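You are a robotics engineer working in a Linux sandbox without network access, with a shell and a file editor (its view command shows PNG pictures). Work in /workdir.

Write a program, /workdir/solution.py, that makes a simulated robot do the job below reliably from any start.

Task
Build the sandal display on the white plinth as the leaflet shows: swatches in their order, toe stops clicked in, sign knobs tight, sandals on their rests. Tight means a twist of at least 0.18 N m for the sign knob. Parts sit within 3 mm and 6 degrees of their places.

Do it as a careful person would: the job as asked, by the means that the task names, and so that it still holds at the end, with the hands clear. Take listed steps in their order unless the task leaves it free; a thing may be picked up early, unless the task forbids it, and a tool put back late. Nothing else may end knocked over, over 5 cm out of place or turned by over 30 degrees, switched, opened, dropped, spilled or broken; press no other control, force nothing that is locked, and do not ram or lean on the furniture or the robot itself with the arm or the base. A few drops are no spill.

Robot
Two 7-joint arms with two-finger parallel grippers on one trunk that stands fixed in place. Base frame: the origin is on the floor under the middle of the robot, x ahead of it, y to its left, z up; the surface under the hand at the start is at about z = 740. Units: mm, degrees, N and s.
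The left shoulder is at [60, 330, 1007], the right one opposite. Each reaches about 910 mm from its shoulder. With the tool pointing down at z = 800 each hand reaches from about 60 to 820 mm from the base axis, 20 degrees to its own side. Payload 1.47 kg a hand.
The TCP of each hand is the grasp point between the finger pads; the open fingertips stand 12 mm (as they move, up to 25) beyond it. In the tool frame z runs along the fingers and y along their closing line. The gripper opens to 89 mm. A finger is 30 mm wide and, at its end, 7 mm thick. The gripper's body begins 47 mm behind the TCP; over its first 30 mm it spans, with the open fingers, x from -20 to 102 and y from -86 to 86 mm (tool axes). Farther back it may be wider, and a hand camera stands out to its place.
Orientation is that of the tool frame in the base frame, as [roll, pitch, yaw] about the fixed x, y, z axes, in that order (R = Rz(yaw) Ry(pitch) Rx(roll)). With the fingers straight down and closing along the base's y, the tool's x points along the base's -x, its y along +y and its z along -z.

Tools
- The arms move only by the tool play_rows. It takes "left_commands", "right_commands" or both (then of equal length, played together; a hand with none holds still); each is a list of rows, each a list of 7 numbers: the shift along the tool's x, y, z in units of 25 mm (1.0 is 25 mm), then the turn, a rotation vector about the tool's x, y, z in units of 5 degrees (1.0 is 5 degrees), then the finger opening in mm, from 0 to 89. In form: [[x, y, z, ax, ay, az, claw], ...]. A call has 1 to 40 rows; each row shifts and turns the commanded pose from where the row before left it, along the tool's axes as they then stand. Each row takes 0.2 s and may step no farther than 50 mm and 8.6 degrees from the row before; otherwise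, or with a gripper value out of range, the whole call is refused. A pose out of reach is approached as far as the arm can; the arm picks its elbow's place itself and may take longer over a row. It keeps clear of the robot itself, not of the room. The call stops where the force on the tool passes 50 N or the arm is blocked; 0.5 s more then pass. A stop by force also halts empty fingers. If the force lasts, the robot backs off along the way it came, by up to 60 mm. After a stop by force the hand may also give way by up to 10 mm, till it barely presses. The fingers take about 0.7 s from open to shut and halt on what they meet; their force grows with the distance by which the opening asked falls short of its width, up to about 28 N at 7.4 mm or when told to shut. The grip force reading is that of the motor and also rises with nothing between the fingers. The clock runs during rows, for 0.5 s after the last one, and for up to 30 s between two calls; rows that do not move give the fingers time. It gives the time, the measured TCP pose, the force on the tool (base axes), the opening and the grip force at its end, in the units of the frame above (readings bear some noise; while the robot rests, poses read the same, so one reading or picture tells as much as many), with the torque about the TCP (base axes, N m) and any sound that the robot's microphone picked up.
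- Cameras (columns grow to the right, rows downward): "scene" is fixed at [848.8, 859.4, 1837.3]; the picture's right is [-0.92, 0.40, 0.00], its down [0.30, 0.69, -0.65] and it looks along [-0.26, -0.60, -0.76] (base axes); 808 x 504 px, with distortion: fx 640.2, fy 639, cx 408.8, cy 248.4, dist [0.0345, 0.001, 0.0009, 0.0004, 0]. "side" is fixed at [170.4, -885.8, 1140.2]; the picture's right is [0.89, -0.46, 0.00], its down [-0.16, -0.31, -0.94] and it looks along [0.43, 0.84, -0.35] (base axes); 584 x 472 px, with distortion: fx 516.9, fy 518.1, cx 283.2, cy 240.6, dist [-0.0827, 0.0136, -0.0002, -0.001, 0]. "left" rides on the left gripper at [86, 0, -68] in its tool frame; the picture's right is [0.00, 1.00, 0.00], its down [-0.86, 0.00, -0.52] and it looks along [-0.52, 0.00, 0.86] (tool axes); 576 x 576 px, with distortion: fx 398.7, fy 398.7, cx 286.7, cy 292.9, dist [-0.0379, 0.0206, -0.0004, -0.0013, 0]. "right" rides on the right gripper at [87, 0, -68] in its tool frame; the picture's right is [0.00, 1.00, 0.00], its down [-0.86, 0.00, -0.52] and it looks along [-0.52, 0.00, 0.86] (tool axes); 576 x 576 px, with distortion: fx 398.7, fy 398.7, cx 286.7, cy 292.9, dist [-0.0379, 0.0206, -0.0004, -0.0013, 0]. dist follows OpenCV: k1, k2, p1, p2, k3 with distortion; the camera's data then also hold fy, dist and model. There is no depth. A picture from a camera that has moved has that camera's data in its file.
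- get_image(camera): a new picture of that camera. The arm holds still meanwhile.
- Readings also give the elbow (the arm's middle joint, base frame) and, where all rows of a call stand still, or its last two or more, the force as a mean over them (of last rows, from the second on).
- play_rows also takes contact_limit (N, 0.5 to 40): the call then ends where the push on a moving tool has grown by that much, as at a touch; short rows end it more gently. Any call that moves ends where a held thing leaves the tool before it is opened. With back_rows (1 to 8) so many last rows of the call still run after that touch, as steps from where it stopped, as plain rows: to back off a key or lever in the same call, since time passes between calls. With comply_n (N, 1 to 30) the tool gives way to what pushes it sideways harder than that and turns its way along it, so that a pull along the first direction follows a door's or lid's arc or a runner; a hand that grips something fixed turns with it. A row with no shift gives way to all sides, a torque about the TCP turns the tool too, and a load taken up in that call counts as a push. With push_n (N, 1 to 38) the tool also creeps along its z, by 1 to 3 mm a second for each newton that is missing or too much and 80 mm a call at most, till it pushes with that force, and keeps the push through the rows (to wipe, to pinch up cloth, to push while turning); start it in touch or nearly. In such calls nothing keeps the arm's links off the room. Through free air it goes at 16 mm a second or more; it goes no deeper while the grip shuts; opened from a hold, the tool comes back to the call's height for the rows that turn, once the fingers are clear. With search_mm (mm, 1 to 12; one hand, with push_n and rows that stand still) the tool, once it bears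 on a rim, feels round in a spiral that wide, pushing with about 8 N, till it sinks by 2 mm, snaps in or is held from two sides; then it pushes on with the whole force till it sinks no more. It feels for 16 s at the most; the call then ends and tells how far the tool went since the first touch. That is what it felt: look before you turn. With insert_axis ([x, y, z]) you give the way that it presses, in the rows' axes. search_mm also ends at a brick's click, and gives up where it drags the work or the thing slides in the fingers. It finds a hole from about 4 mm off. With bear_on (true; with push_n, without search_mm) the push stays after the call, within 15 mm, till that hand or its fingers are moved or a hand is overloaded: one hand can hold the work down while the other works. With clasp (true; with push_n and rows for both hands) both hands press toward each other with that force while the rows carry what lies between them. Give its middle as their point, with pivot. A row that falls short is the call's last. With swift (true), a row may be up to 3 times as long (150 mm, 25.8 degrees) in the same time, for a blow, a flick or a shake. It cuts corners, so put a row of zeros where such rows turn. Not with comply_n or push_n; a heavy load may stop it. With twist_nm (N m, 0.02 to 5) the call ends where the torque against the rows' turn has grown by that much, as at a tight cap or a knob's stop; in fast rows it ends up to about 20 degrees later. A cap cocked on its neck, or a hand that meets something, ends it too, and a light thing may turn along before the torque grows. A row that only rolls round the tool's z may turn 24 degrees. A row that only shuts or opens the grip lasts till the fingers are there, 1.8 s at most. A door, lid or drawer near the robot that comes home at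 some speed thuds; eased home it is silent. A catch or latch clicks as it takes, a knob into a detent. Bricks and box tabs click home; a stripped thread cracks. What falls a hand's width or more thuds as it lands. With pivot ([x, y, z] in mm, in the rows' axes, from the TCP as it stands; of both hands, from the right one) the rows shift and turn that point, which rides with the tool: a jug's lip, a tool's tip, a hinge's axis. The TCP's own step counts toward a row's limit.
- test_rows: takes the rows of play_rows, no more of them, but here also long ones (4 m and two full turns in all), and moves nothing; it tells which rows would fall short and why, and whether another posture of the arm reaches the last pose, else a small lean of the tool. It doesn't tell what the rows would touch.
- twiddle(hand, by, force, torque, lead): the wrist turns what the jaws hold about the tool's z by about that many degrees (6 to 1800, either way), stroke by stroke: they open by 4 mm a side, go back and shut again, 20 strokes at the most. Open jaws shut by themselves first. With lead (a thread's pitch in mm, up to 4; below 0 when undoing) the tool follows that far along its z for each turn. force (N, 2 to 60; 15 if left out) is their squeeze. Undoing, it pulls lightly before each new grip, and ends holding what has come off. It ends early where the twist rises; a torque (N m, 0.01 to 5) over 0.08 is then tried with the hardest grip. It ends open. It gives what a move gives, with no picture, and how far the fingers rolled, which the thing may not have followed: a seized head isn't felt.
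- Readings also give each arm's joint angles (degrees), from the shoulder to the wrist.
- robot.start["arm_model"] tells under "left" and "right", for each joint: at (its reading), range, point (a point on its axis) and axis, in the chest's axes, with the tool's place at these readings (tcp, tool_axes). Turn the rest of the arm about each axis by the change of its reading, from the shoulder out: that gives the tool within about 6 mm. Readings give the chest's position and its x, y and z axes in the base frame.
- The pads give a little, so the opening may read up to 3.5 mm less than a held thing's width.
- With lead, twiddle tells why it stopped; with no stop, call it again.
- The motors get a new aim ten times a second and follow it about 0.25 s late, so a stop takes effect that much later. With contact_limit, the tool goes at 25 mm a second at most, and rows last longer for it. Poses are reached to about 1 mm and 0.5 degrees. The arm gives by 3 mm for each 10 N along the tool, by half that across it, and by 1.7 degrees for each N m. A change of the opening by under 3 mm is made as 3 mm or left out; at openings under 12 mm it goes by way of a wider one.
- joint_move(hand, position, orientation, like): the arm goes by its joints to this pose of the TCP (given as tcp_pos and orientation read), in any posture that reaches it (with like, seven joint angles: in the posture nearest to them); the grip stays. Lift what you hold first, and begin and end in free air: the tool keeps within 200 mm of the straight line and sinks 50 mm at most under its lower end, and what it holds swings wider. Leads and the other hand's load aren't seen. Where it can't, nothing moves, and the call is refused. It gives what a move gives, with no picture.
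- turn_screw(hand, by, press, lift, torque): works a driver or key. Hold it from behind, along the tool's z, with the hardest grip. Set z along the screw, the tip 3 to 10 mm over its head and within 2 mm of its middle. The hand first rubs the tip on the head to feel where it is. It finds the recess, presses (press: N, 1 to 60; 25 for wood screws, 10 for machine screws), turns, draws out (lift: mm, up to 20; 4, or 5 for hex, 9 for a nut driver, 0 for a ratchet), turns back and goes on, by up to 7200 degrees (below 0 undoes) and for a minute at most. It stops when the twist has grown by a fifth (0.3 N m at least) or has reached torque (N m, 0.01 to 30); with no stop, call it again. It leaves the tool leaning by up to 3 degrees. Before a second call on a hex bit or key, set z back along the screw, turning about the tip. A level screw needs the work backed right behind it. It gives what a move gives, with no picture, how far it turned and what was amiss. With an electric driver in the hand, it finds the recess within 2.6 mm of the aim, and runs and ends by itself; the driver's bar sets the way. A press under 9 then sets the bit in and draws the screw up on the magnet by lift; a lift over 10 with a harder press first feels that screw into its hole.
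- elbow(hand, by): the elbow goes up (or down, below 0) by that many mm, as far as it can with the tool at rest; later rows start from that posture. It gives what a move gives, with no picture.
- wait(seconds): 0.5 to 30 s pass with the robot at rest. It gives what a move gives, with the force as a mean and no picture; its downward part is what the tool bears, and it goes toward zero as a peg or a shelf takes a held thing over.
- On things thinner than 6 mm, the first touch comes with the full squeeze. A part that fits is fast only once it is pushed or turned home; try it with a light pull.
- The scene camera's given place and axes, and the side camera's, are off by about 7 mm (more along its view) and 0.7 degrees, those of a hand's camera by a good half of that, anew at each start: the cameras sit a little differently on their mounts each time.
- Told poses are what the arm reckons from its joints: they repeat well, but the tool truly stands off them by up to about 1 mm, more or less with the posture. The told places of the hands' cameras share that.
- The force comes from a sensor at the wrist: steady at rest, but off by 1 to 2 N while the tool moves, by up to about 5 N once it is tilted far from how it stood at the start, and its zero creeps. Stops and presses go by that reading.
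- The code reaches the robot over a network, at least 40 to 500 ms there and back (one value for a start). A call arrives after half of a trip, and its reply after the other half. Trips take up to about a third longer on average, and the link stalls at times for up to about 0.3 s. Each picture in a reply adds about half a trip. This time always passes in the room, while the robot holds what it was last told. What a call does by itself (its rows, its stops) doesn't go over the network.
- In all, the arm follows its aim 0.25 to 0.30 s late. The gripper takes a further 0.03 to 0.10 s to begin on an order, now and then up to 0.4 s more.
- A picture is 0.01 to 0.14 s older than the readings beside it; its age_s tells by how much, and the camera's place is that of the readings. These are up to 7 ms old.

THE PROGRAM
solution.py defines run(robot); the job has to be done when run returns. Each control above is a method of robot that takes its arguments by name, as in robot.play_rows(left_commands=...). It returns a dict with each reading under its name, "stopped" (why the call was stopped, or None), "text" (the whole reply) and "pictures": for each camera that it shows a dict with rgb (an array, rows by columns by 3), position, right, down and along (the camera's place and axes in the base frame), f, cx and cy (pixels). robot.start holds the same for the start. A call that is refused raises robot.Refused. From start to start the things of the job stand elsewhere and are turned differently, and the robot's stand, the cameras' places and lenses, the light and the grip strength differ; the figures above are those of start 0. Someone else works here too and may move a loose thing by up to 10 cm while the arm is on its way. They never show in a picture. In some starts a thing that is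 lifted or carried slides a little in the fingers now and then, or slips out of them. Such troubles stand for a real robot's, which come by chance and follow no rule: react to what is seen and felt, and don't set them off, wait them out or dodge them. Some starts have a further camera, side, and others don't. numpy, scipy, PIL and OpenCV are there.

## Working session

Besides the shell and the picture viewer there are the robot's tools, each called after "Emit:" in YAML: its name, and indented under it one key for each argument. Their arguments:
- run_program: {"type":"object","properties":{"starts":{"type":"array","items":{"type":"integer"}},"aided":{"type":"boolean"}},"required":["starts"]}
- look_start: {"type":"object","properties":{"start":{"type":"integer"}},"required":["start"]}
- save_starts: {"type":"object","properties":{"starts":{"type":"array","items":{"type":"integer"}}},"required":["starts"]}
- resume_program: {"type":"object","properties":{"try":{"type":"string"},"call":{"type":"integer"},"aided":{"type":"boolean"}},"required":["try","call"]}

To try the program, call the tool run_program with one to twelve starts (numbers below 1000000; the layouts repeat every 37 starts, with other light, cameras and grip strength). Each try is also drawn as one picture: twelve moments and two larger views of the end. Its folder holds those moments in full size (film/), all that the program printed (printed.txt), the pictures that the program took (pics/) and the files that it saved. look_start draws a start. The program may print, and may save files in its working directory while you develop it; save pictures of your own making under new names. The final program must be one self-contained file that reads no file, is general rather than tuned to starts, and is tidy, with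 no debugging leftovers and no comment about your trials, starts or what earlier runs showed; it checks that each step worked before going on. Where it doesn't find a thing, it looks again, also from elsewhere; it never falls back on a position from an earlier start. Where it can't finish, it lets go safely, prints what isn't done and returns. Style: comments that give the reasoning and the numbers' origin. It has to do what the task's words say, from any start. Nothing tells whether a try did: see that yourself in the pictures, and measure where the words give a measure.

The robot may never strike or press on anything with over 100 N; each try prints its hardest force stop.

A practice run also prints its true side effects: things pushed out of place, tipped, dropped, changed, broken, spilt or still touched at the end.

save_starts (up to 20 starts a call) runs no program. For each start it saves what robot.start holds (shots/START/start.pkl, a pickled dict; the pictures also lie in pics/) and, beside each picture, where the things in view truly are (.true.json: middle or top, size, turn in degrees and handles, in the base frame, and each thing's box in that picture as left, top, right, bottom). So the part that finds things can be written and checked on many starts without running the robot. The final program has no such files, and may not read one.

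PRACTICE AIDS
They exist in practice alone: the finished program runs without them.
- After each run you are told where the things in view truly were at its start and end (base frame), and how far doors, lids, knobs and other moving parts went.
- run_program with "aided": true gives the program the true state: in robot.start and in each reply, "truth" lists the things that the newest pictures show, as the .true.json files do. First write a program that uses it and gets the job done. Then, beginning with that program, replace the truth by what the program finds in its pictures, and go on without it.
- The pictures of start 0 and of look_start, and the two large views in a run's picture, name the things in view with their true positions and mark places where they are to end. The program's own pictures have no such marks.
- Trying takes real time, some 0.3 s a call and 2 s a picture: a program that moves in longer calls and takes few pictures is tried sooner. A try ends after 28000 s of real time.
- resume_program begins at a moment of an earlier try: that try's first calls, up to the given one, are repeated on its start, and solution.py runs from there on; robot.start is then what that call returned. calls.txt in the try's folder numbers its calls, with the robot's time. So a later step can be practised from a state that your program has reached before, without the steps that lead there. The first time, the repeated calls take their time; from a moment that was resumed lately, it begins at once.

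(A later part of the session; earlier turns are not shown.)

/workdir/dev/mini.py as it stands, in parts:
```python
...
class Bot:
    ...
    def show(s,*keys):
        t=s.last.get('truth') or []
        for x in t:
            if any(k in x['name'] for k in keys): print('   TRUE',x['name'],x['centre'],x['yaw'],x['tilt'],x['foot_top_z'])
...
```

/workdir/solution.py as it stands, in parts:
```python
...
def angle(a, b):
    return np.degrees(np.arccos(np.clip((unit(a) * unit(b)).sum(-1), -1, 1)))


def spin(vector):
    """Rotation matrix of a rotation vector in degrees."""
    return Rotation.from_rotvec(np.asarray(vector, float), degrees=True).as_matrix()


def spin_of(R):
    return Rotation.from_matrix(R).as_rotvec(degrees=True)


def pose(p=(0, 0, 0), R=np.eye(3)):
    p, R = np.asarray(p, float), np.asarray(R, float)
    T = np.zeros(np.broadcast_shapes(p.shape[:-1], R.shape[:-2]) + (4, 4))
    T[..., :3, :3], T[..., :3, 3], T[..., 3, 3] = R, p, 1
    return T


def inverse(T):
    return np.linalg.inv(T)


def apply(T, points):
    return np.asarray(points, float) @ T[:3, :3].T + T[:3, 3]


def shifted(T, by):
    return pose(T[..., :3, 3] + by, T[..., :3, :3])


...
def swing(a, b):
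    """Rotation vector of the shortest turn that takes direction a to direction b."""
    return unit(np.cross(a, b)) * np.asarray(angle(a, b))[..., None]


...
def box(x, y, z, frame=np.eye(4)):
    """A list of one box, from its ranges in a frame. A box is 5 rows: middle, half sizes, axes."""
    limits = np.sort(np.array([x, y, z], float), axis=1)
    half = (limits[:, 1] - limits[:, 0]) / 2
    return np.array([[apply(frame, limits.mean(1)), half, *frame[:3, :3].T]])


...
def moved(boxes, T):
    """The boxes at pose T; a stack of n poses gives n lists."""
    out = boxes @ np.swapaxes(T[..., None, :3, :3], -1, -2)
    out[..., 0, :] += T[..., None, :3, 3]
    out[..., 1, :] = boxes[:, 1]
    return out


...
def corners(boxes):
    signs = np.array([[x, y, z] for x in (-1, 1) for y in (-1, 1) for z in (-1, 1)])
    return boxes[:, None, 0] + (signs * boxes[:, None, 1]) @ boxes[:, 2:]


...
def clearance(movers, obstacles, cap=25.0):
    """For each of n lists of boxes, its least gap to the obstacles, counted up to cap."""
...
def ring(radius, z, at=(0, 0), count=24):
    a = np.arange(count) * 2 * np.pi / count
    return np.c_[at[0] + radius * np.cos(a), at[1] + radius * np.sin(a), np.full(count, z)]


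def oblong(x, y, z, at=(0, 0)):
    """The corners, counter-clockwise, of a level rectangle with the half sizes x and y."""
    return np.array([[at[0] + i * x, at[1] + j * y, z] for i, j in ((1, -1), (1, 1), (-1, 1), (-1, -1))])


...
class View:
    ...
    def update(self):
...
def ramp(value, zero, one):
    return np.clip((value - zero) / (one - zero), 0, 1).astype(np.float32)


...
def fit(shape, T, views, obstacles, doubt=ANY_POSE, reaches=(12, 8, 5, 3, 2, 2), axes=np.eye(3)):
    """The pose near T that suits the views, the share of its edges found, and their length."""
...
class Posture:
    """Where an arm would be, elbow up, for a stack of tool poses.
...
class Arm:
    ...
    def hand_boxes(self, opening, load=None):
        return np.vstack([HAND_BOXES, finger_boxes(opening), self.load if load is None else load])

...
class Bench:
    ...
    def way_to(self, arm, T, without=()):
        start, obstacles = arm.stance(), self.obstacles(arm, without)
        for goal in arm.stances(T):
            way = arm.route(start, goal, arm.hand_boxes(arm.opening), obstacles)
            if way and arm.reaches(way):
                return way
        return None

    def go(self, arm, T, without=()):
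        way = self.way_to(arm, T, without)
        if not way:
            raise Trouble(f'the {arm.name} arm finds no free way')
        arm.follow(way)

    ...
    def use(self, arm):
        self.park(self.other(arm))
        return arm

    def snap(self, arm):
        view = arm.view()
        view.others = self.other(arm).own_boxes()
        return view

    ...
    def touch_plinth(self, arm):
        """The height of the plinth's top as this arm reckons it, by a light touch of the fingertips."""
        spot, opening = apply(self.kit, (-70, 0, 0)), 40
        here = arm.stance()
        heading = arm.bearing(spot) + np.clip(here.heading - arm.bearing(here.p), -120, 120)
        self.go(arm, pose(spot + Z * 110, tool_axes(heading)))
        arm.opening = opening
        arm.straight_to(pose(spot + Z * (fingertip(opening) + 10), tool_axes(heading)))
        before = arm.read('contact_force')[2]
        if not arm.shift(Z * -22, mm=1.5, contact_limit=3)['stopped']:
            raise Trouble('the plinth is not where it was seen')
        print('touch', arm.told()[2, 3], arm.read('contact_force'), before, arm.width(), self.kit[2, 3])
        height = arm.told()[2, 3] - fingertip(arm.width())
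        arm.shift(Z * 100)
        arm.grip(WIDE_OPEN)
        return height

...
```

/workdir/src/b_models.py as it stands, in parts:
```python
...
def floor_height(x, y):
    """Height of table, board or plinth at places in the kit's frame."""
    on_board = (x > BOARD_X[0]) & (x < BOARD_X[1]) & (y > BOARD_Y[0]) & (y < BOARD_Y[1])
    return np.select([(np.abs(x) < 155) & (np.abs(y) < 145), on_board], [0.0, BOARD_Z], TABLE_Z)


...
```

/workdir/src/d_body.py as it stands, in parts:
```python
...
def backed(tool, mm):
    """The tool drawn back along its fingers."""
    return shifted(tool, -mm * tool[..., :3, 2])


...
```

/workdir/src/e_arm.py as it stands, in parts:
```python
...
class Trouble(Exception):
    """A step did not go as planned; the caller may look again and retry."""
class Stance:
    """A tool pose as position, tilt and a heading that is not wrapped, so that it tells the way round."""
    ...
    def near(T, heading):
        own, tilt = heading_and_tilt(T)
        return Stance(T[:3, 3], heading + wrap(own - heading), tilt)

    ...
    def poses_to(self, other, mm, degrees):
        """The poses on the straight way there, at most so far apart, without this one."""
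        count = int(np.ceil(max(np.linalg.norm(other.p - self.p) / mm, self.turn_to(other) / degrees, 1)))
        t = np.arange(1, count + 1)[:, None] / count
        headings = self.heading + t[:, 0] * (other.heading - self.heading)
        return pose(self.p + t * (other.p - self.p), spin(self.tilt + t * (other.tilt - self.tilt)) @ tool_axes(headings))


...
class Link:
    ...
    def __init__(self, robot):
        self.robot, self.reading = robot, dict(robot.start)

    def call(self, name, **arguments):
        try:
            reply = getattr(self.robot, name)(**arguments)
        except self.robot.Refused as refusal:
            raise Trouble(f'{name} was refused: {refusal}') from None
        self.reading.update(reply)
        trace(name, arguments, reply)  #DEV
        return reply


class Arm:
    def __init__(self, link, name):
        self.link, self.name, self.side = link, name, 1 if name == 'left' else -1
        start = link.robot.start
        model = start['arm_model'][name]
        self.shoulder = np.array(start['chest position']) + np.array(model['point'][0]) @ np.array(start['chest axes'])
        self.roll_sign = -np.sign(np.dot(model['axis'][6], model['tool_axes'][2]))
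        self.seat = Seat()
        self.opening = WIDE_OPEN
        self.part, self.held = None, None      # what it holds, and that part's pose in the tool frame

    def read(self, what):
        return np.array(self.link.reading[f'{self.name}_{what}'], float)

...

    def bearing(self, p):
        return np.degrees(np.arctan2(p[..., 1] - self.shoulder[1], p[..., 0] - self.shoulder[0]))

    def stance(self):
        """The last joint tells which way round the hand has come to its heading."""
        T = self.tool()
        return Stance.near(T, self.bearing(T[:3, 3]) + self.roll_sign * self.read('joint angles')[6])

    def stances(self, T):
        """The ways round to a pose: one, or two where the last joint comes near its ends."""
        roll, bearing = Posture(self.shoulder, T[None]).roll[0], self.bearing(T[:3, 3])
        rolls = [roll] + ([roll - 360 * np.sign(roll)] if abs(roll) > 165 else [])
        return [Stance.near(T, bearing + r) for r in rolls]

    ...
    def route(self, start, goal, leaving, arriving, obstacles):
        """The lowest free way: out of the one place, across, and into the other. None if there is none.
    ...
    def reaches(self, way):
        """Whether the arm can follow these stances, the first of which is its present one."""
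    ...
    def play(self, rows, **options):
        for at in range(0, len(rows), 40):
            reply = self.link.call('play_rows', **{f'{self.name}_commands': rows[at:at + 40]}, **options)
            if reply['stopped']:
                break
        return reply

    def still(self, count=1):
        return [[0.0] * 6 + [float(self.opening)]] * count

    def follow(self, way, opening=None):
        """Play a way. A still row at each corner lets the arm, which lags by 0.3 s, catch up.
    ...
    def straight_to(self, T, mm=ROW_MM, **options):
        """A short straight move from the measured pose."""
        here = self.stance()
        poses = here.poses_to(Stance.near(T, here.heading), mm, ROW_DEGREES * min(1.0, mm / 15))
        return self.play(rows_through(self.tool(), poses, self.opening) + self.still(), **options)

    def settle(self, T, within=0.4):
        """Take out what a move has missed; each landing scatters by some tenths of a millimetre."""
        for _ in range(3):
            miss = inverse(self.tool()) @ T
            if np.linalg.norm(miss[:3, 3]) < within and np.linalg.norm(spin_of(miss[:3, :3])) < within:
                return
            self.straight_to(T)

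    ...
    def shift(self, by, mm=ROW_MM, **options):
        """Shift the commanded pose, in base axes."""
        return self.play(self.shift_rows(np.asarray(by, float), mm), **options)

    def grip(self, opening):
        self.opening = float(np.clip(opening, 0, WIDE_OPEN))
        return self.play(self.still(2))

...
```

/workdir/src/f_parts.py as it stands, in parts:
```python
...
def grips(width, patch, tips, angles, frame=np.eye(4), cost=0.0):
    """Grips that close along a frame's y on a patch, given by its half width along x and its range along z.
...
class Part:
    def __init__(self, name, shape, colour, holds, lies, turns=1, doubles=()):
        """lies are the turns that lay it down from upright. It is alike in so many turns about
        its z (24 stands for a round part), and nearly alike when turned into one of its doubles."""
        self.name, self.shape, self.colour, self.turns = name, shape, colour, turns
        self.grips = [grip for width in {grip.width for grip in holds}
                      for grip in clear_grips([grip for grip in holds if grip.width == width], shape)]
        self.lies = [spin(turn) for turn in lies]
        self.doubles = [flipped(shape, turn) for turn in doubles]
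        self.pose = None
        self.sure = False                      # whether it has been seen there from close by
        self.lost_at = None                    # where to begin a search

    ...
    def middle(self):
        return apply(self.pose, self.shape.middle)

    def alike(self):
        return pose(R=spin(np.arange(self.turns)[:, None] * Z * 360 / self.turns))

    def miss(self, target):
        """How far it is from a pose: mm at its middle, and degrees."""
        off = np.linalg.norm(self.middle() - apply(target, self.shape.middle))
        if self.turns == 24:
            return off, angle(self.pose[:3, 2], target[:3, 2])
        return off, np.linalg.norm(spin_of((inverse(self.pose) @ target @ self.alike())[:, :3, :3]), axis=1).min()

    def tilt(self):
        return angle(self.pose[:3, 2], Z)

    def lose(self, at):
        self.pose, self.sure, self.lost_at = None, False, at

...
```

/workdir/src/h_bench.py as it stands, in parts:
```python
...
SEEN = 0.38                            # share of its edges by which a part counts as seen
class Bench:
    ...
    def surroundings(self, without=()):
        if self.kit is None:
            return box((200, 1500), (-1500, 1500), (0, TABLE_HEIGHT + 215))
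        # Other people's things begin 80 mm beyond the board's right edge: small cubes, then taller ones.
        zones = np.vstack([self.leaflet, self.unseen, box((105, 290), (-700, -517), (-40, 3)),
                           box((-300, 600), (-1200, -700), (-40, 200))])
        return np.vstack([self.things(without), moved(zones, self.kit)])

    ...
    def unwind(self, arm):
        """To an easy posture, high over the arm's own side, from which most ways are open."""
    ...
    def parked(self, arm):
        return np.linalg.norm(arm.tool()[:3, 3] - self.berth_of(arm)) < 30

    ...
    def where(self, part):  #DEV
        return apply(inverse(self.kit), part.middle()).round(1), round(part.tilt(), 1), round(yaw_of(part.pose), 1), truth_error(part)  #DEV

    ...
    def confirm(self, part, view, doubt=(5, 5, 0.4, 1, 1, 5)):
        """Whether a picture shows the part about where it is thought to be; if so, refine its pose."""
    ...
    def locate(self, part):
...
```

```bash
cd /workdir && cat > src/i_porter.py <<'EOF'


# ----------------------------------------------------------------------------------------------
# Carrying: choosing a grip that suits both ends of the way, picking up, and setting in.
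# ----------------------------------------------------------------------------------------------

APPROACH = 45.0        # back along the fingers; from there the hand camera has the part in mid-picture
HOVER = 14.0           # between a carried part and the mouth of its seat
TOUCH = 3.5            # N; the force reading wavers by up to 2 N while the tool moves


class Place:
    """Where a part is to go: equally good poses, in the base frame or on another part.

    It goes in along its z by depth. A wobbly seat would give way to a part that is rubbed round on
    it. settles is how the part sinks when it is let go; a fine fit is only tried from upright."""

    def __init__(self, poses, depth=0.0, base=None, wobbly=False, settles=np.eye(4), fine=False):
        self.poses, self.depth, self.base = poses, depth, base
        self.wobbly, self.settles, self.fine = wobbly, settles, fine

    def goals(self):
        return self.base.pose @ self.poses if self.base else self.poses

    def has(self, part):
        off, turn = part.miss(self.goals()[0] @ self.settles)
        log('miss', part.name, round(off, 1), round(turn, 1), truth_error(part))  #DEV
        return off < 2.8 and turn < 5.5            # the task allows 3 mm and 6 degrees


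class Prices:
    """For each pose of a part and each of its grips: the tool's pose and heading, how far the
    fingers can open there, and a cost in seconds. slacks are openings beyond the part, with costs."""

    def __init__(self, arm, part, poses, slacks, obstacles):
        self.tools = poses[:, None] @ np.array([grip.tool for grip in part.grips])
        widths, size = np.array([grip.width for grip in part.grips]), self.tools.shape[:2]
        posture = Posture(arm.shoulder, self.tools.reshape(-1, 4, 4))
        self.heading = arm.bearing(self.tools[..., :3, 3]) + posture.roll.reshape(size)
        self.cost, self.opening = np.full(size, np.inf), np.zeros(size)
        possible = np.isfinite(posture.strain()).reshape(size) & (self.tools[..., 2, 2] < 0.1)
        for width, (slack, extra) in itertools.product(set(widths), slacks):
            todo = possible & (widths == width) & np.isinf(self.cost)
            if todo.any():
                gaps, strain = arm.room(self.tools[todo], hand_boxes(width, width + slack), obstacles)
                self.cost[todo] = np.where(gaps > 1.8, extra + 8 * strain + 2 * ramp(gaps, 6, 1.8), np.inf)
                self.opening[todo] = width + slack

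    def like(self, i, k):
        """Which entries have the tool turned within 25 degrees of that entry's."""
        return np.einsum('...ij,ij', self.tools[..., :3, :3], self.tools[i, k, :3, :3]) > 1 + 2 * np.cos(np.radians(25))


class Errand:
    """One planned pick and place."""

    def __init__(self, arm, part, grip, opening, way, place, choice):
        self.arm, self.part, self.grip, self.opening, self.way = arm, part, grip, opening, way
        self.place, self.choice = place, choice


def way_in(goal, depth):
    """The direction out of a seat; on a flat top that is simply up."""
    return goal[:3, 2] if depth else Z


class Porter(Bench):
    def plan(self, part, place, limit=np.inf):
        """The cheapest errand that brings a part to a place, or None."""
        obstacles, starts, goals = self.surroundings([part]), part.pose @ part.alike(), place.goals()
        taking = [Prices(arm, part, starts, ((16, 0), (8, 4)), obstacles) for arm in self.arms]
        giving = [Prices(arm, part, goals, ((10, 0),), obstacles) for arm in self.arms]
        # The hand turns by 40 degrees a second, and a change of arms takes about 8 s.
        total = np.array([(a.cost + np.abs(a.heading - arm.stance().heading) / 80 + 8 * self.parked(arm))[:, None]
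                          + b.cost + np.abs(a.heading[:, None] - b.heading) / 40
                          for arm, a, b in zip(self.arms, taking, giving)]) + [grip.cost for grip in part.grips]
        for attempt in range(16):
            side, i, j, k = np.unravel_index(total.argmin(), total.shape)
            if not total[side, i, j, k] < limit:
                return None
            arm, grip, opening = self.use(self.arms[side]), part.grips[k], taking[side].opening[i, k]
            if attempt == 8:
                self.unwind(arm)
            pick, put = taking[side].tools[i, k], giving[side].tools[j, k]
            way = self.way_to(arm, backed(pick, APPROACH), opening)
            log('plan', part.name, arm.name, round(total[side, i, j, k], 1), 'grip', grip.width, grip.tool[:3, 3], round(angle(grip.tool[:3, 2], -Z)), 'open', opening, 'headings', round(taking[side].heading[i, k]), round(giving[side].heading[j, k]), 'way', bool(way))  #DEV
            if not way:
                total[side] += 6 * taking[side].like(i, k)[:, None]
                total[side, i, :, k] = np.inf
            elif self.can_carry(arm, part, grip, way, pick, put, way_in(goals[j], place.depth) * (place.depth + HOVER)):
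                part.pose = starts[i]
                return Errand(arm, part, grip, opening, way, place, j)
            else:
                total[side] += 6 * giving[side].like(j, k)
                total[side, i, j, k] = np.inf
        return None

    def can_carry(self, arm, part, grip, way, pick, put, above):
        obstacles = self.obstacles(arm, [part])
        hand = np.vstack([hand_boxes(grip.width), moved(part.shape.boxes, inverse(grip.tool))])
        lift = self.lift_needed(arm, pick, hand, obstacles)
        passed = np.array([backed(pick, 15), backed(pick, 30), shifted(put, above / 2), backed(put, 20), backed(put, APPROACH)])
        if lift is None or arm.room(passed, hand_boxes(grip.width + 8), obstacles)[0].min() < 1.5:
            log('  no lift or passage', lift)  #DEV
            return False
        down = Stance.near(pick, way[-1].heading)
        for hover in arm.stances(shifted(put, above)):
            onward = arm.route(down.at(down.p + Z * lift), hover, hand, hand, obstacles)
            if onward and arm.reaches(way + [down] + onward + [hover.at(put[:3, 3])]):
                return True
        log('  no onward', bool(onward))  #DEV
        return False

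    @staticmethod
    def lift_needed(arm, tool, hand, obstacles):
        """How far the hand must rise till its load is out of any hole and clear of its neighbours."""
        heights = np.arange(15, 140, 5.0)
        clear = arm.room(shifted(tool, heights[:, None] * Z), hand, obstacles)[0] >= 7
        return heights[clear.argmax()] if clear.any() else None

    def resting_place(self, part, lie, goal):
        """Poses at up to three free, flat spots on the way to the goal, where a part can be taken anew."""
        body = (corners(part.shape.boxes).reshape(-1, 3) - part.shape.middle) @ lie.T
        reach = np.linalg.norm(body[:, :2], axis=1).max()
        x, y = np.mgrid[-150:320:15, -450:451:15].reshape(2, -1)
        floor = floor_height(x, y)
        flat = np.all([floor_height(x + u, y + v) == floor for u, v, _ in oblong(reach + 8, reach + 8, 0)], axis=0)
        spots = self.kit @ pose(np.c_[x, y, floor][flat])
        hollows = moved(np.vstack([box((-140, 75), (108, 136), (0, 6)), box((-145, -119), (-140, -88), (0, 6))]), self.kit)
        room = clearance(moved(box((-reach, reach), (-reach, reach), (30, 110)), spots), self.surroundings([part]))
        room = np.minimum(room, clearance(moved(box((-reach, reach), (-reach, reach), (4, 30)), spots),
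                                          np.vstack([self.surroundings([part])[3:], hollows])))
        points, ends = spots[:, :3, 3], (part.middle(), goal[:3, 3])
        far = np.max([np.linalg.norm(points - self.arms[int(end[1] < 0)].shoulder, axis=1) for end in ends], axis=0)
        cost = np.maximum(far, 560) + 0.2 * sum(np.linalg.norm(points - end, axis=1) for end in ends) - 8 * room
        cost[(room < 10) | (np.linalg.norm(points - ends[0], axis=1) < 40)] = np.inf
        poses, turns = [], spin(np.arange(0, 360, 15)[:, None] * Z)
        while len(poses) < 3 and np.isfinite(cost).any():
            point = points[cost.argmin()]
            poses.append(pose(point - Z * body[:, 2].min(), turns @ lie) @ pose(-part.shape.middle))
            cost[np.linalg.norm(points - point, axis=1) < 70] = np.inf
        if not poses:
            raise Trouble(f'there is no room to set the {part.name} down')
        return Place(np.concatenate(poses))

    def next_errand(self, part, place, regripped):
        """Straight to the place if that is easy; else the part is stood up or laid down on the way."""
        goal, errand = place.goals()[0], None
        if not (place.fine and part.tilt() > 10):
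            errand = self.plan(part, place, np.inf if regripped or not part.stands else 28)
        if not errand and part.stands:
            errand = self.plan(part, self.resting_place(part, np.eye(3), goal)) or self.plan(part, place)
            errand = errand or self.plan(part, self.resting_place(part, spin(Y * 90), goal))
        if not errand:
            raise Trouble(f'no grip brings the {part.name} to its place')
        return errand

    def close_in(self, errand):
        """Go to a part, see that it is still there, and shut the fingers on it."""
        arm, part, grip = errand.arm, errand.part, errand.grip
        arm.follow(errand.way, errand.opening)
        planned, part.sure = part.pose, False
        if not self.confirm(part, self.snap(arm)):
            raise Trouble(f'the {part.name} is not where it was')
        off, turn = part.miss(planned)
        if off > 6 or turn > 8:
            raise Trouble(f'the {part.name} has moved')
        tool = part.pose @ grip.tool
        arm.settle(backed(tool, APPROACH), 1.0)
        if arm.straight_to(tool, mm=6, contact_limit=6)['stopped']:
            arm.straight_to(backed(tool, APPROACH))
            raise Trouble(f'the fingers met something at the {part.name}')
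        arm.settle(tool, 0.8)
        arm.grip(0)
        log('gripped', part.name, arm.width(), grip.width, truth_error(part))  #DEV
        # The pads centre the part and turn it square; along them it stays where it was.
        arm.part, arm.span = part, grip.width
        arm.held = pose((inverse(arm.tool()) @ tool)[:3, 3] * (1, 0, 1)) @ inverse(grip.tool)
        if not arm.holds():
            self.let_go(arm, errand.opening)
            raise Trouble(f'the fingers did not get the {part.name}')

    def pick(self, errand):
        arm, part = errand.arm, errand.part
        self.close_in(errand)
        taken_from, part.pose = arm.tool() @ arm.held, None
        lift = self.lift_needed(arm, arm.tool(), arm.hand(), self.obstacles(arm)) or 60.0
        arm.source = Place(taken_from[None], max(lift - 12, 0) if angle(taken_from[:3, 2], Z) < 8 else 0)
        if arm.shift(Z * lift, mm=12)['stopped'] or not arm.holds():
            raise Trouble(f'the {part.name} did not come along')

    def check_hold(self, arm, view):
        """Refit the held part; between the pads it can only slide and swivel."""
        part, before = arm.part, view.tool @ arm.held
        T, share, length = fit(part.shape, before, [view], (), (2, 0.2, 2, 0.2, 4, 0.2), (14, 9, 5, 3, 2, 2), view.tool[:3, :3])
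        log('in hand', part.name, round(share, 2), round(length), view.tool[:3, :3].T @ (apply(T, part.shape.middle) - apply(before, part.shape.middle)), view.tool[:3, :3].T @ spin_of(T[:3, :3] @ before[:3, :3].T), truth_error(part, before), truth_error(part, T))  #DEV
        show(part, T, view, self, 'hand %.2f' % share)  #DEV
        if share > SEEN and length > 60:
            arm.held = inverse(view.tool) @ T

    def put(self, arm, place, choice):
        """Carry the held part to a place, set it in and let go."""
        part = arm.part

        def aim():
            goal = place.goals()[choice]
            return goal @ inverse(arm.held), way_in(goal, place.depth)

        tool, axis = aim()
        self.go(arm, shifted(tool, axis * (place.depth + HOVER)))
        for _ in range(3):
            view = self.snap(arm)
            if not arm.holds():
                raise Trouble(f'the {part.name} has slipped out')
            self.check_hold(arm, view)
            if place.base:
                view.others = np.vstack([view.others, moved(part.shape.boxes, view.tool @ arm.held)])
                self.confirm(place.base, view, place.base.play)
            tool, axis = aim()
            if self.lower(arm, tool, axis, place):
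                self.let_go(arm, arm.span + 10)
                part.pose = place.goals()[choice] @ place.settles
                part.sure = self.confirm(part, self.snap(arm), (3, 3, 1, 3, 3, 4))
                return
            arm.straight_to(shifted(tool, axis * (place.depth + HOVER)), mm=12)
        raise Trouble(f'the {part.name} does not go into its place')

    def lower(self, arm, tool, axis, place):
        """Bring the tool down along the axis to a pose, feeling for the mouth of the seat."""
        def short():
            return (arm.tool() - tool)[:3, 3] @ axis

        def descend(to, mm, limit=TOUCH):
            arm.shift(axis * (to - short()), mm, contact_limit=limit)
            if not arm.holds():
                raise Trouble(f'the {arm.part.name} has slipped out')

        depth, mouth = place.depth, shifted(tool, axis * (place.depth + 4))
        arm.straight_to(mouth, mm=8, contact_limit=6)
        arm.settle(mouth)
        descend(depth - 6, 1.5)
        log('  touch', round(short(), 1), 'of', depth, arm.read('contact_force'))  #DEV
        if depth and place.wobbly:
            # Taps in rings, 1.3 mm apart: about the play of the pins in their holes.
            sideways = spin(swing(Z, axis))
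            for offset in np.vstack([ring(1.3 * k, 0, count=5 * k) for k in (1, 2, 3)]):
                if short() < depth - 3:
                    break
                arm.shift(axis * (depth + 2.5 - short()))
                arm.settle(shifted(tool, axis * (depth + 2.5) + sideways @ offset))
                descend(depth - 6, 1.5)
                log('  peck', offset, round(short(), 1))  #DEV
        elif depth and short() > depth - 3:
            arm.press(-axis, 9, search_mm=4)
            log('  search', round(short(), 1), (arm.tool() - tool)[:3, 3])  #DEV
        if depth > 6 and short() < depth - 3 and short() > -1:
            descend(-3, 4 if depth > 12 else 1.5, 5)
            if short() > 1.5:
                arm.press(-axis, 9, comply_n=2)
        log('  seated', round(short(), 1), (arm.tool() - tool)[:3, 3], arm.read('contact_force'))  #DEV
        return short() < (2.5 if depth else 4)

    def let_go(self, arm, opening):
        arm.part.pose, arm.part = arm.tool() @ arm.held, None
        arm.grip(max(opening, 14))             # under 12 mm the fingers go by way of a wider opening
        arm.straight_to(backed(arm.tool(), APPROACH), mm=20)

    def recover(self):
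        """After trouble: put back what is still held, and note where anything else was lost."""
        for arm in self.arms:
            if arm.part and arm.holds():
                try:
                    arm.shift(Z * (self.lift_needed(arm, arm.tool(), arm.hand(), self.obstacles(arm)) or 30), mm=12)
                    self.put(arm, arm.source, 0)
                except Trouble:
                    log('could not put back')  #DEV
            if arm.part:
                part, at = arm.part, apply(arm.tool() @ arm.held, arm.part.shape.middle)
                if arm.holds():
                    arm.shift(Z * -250, mm=5, contact_limit=TOUCH)
                self.let_go(arm, arm.span + 16)
                part.lose(at)

    def bring(self, part, place):
        """Find a part, carry it to its place and see it there; after any trouble, look and try again."""
        regripped, failures = False, 0
        for _ in range(12):
            try:
                if not part.sure:
                    self.locate(part)
                if place.has(part):
                    return
                errand = self.next_errand(part, place, regripped)
                self.pick(errand)
                self.put(errand.arm, errand.place, errand.choice)
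                regripped = part.tilt() < 10
            except Trouble as trouble:
                log('TROUBLE', trouble)  #DEV
                self.recover()
                failures += 1
                if failures == 5:
                    raise
        raise Trouble(f'the {part.name} does not stay in its place')
EOF
python - <<'EOF'
s=open('/workdir/src/e_arm.py').read()
s=s.replace('''        self.part, self.held = None, None      # what it holds, and that part's pose in the tool frame
''','''        self.part, self.held = None, None      # what it holds, and that part's pose in the tool frame
        self.span, self.source = 0.0, None     # how wide that part is, and the place it came from
''')
s=s.replace('''    def bearing(self, p):''','''    def holds(self):
        """The opening reads up to 3.5 mm less than the width of a held thing."""
        return -4.0 < self.width() - self.span < 2.0

    def bearing(self, p):''')
s=s.replace('''    def grip(self, opening):''','''    def press(self, direction, newtons, **options):
        return self.play(self.still(4), push_n=newtons, insert_axis=(self.tool()[:3, :3].T @ direction).tolist(), **options)

    def grip(self, opening):''')
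s=s.replace('''        self.robot, self.reading = robot, dict(robot.start)
''','''        self.robot, self.reading, self.snaps = robot, dict(robot.start), 0
''')
s=s.replace('''        self.reading.update(reply)
''','''        self.reading.update(reply)
        self.snaps += 'heard: snap' in reply['text']
''')
open('/workdir/src/e_arm.py','w').write(s)
s=open('/workdir/src/f_parts.py').read()
s=s.replace('''        self.pose = None
        self.sure = False  ''','''        self.stands = shape.size.max() < 60 and shape.size.min() > 19      # by itself, on a flat top
        self.play = (0.5, 0.5, 0.1, 0.1, 0.1, 1)       # how far it can shift and turn in its seat
        self.pose = None
        self.sure = False  ''')
open('/workdir/src/f_parts.py','w').write(s)
EOF
grep -h "insert_axis\|still {" runs/01*/printed.txt | cut -c1-260 | head; grep -n "insert_axis\|push_n" runs/01[0-9]*/solution.py | cut -c1-220 | grep -v "def \|s.still(h,3,push_n=push\|kw and" | head
```

```text
r still {'push_n': 30, 'search_mm': 4} at [418.6, -51.6, 857.2] [-179.3, -6.2, -179.7] F [-4.9, -1.9, 13.3] T [-0.08, 0.26, 0.03] w 12.7 t 208.2  3 (right hand): it sank and bears again, or is held from two sides; the com ['the right tool went since the first 
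l still {'push_n': 30, 'search_mm': 4} at [419.0, 42.9, 824.1] [179.8, -5.4, -180.0] F [-3.0, 3.0, 12.5] T [0.17, 0.23, -0.02] w 12.7 t 247.6  3 (left hand): it sank and bears again, or is held from two sides; the comm ['the left tool went since the first touc
l still {'push_n': 10, 'search_mm': 4} at [678.6, 111.0, 899.0] [179.1, 35.3, 179.4] F [0.2, 0.1, -0.2] T [0.0, -0.04, -0.03] w 12.0 t 292.1  3 (left hand): it sank and bears again, or is held from two sides; the comm ['the left tool went since the first touch
r still {'push_n': 6, 'search_mm': 3} at [685.2, -122.8, 989.9] [179.8, 0.2, -161.2] F [-0.1, 0.2, 5.3] T [-0.02, 0.05, 0.01] w 26.8 t 457.7  ['the right tool went since the first touch: [1.9, 0.1, -0.1]']
runs/010_start0/solution.py:82:        b.still(h,3,push_n=30,search_mm=4); b.show('rest')
runs/018_start0/solution.py:89:    b.still(h,3,push_n=6,search_mm=3); b.pic(o)
runs/018_start0/solution.py:91:        b.last=robot.play_rows(right_commands=[[0,0,0,0,0,4.5,0]]*2,push_n=5,twist_nm=0.15); b.rep(h,'turn')
```

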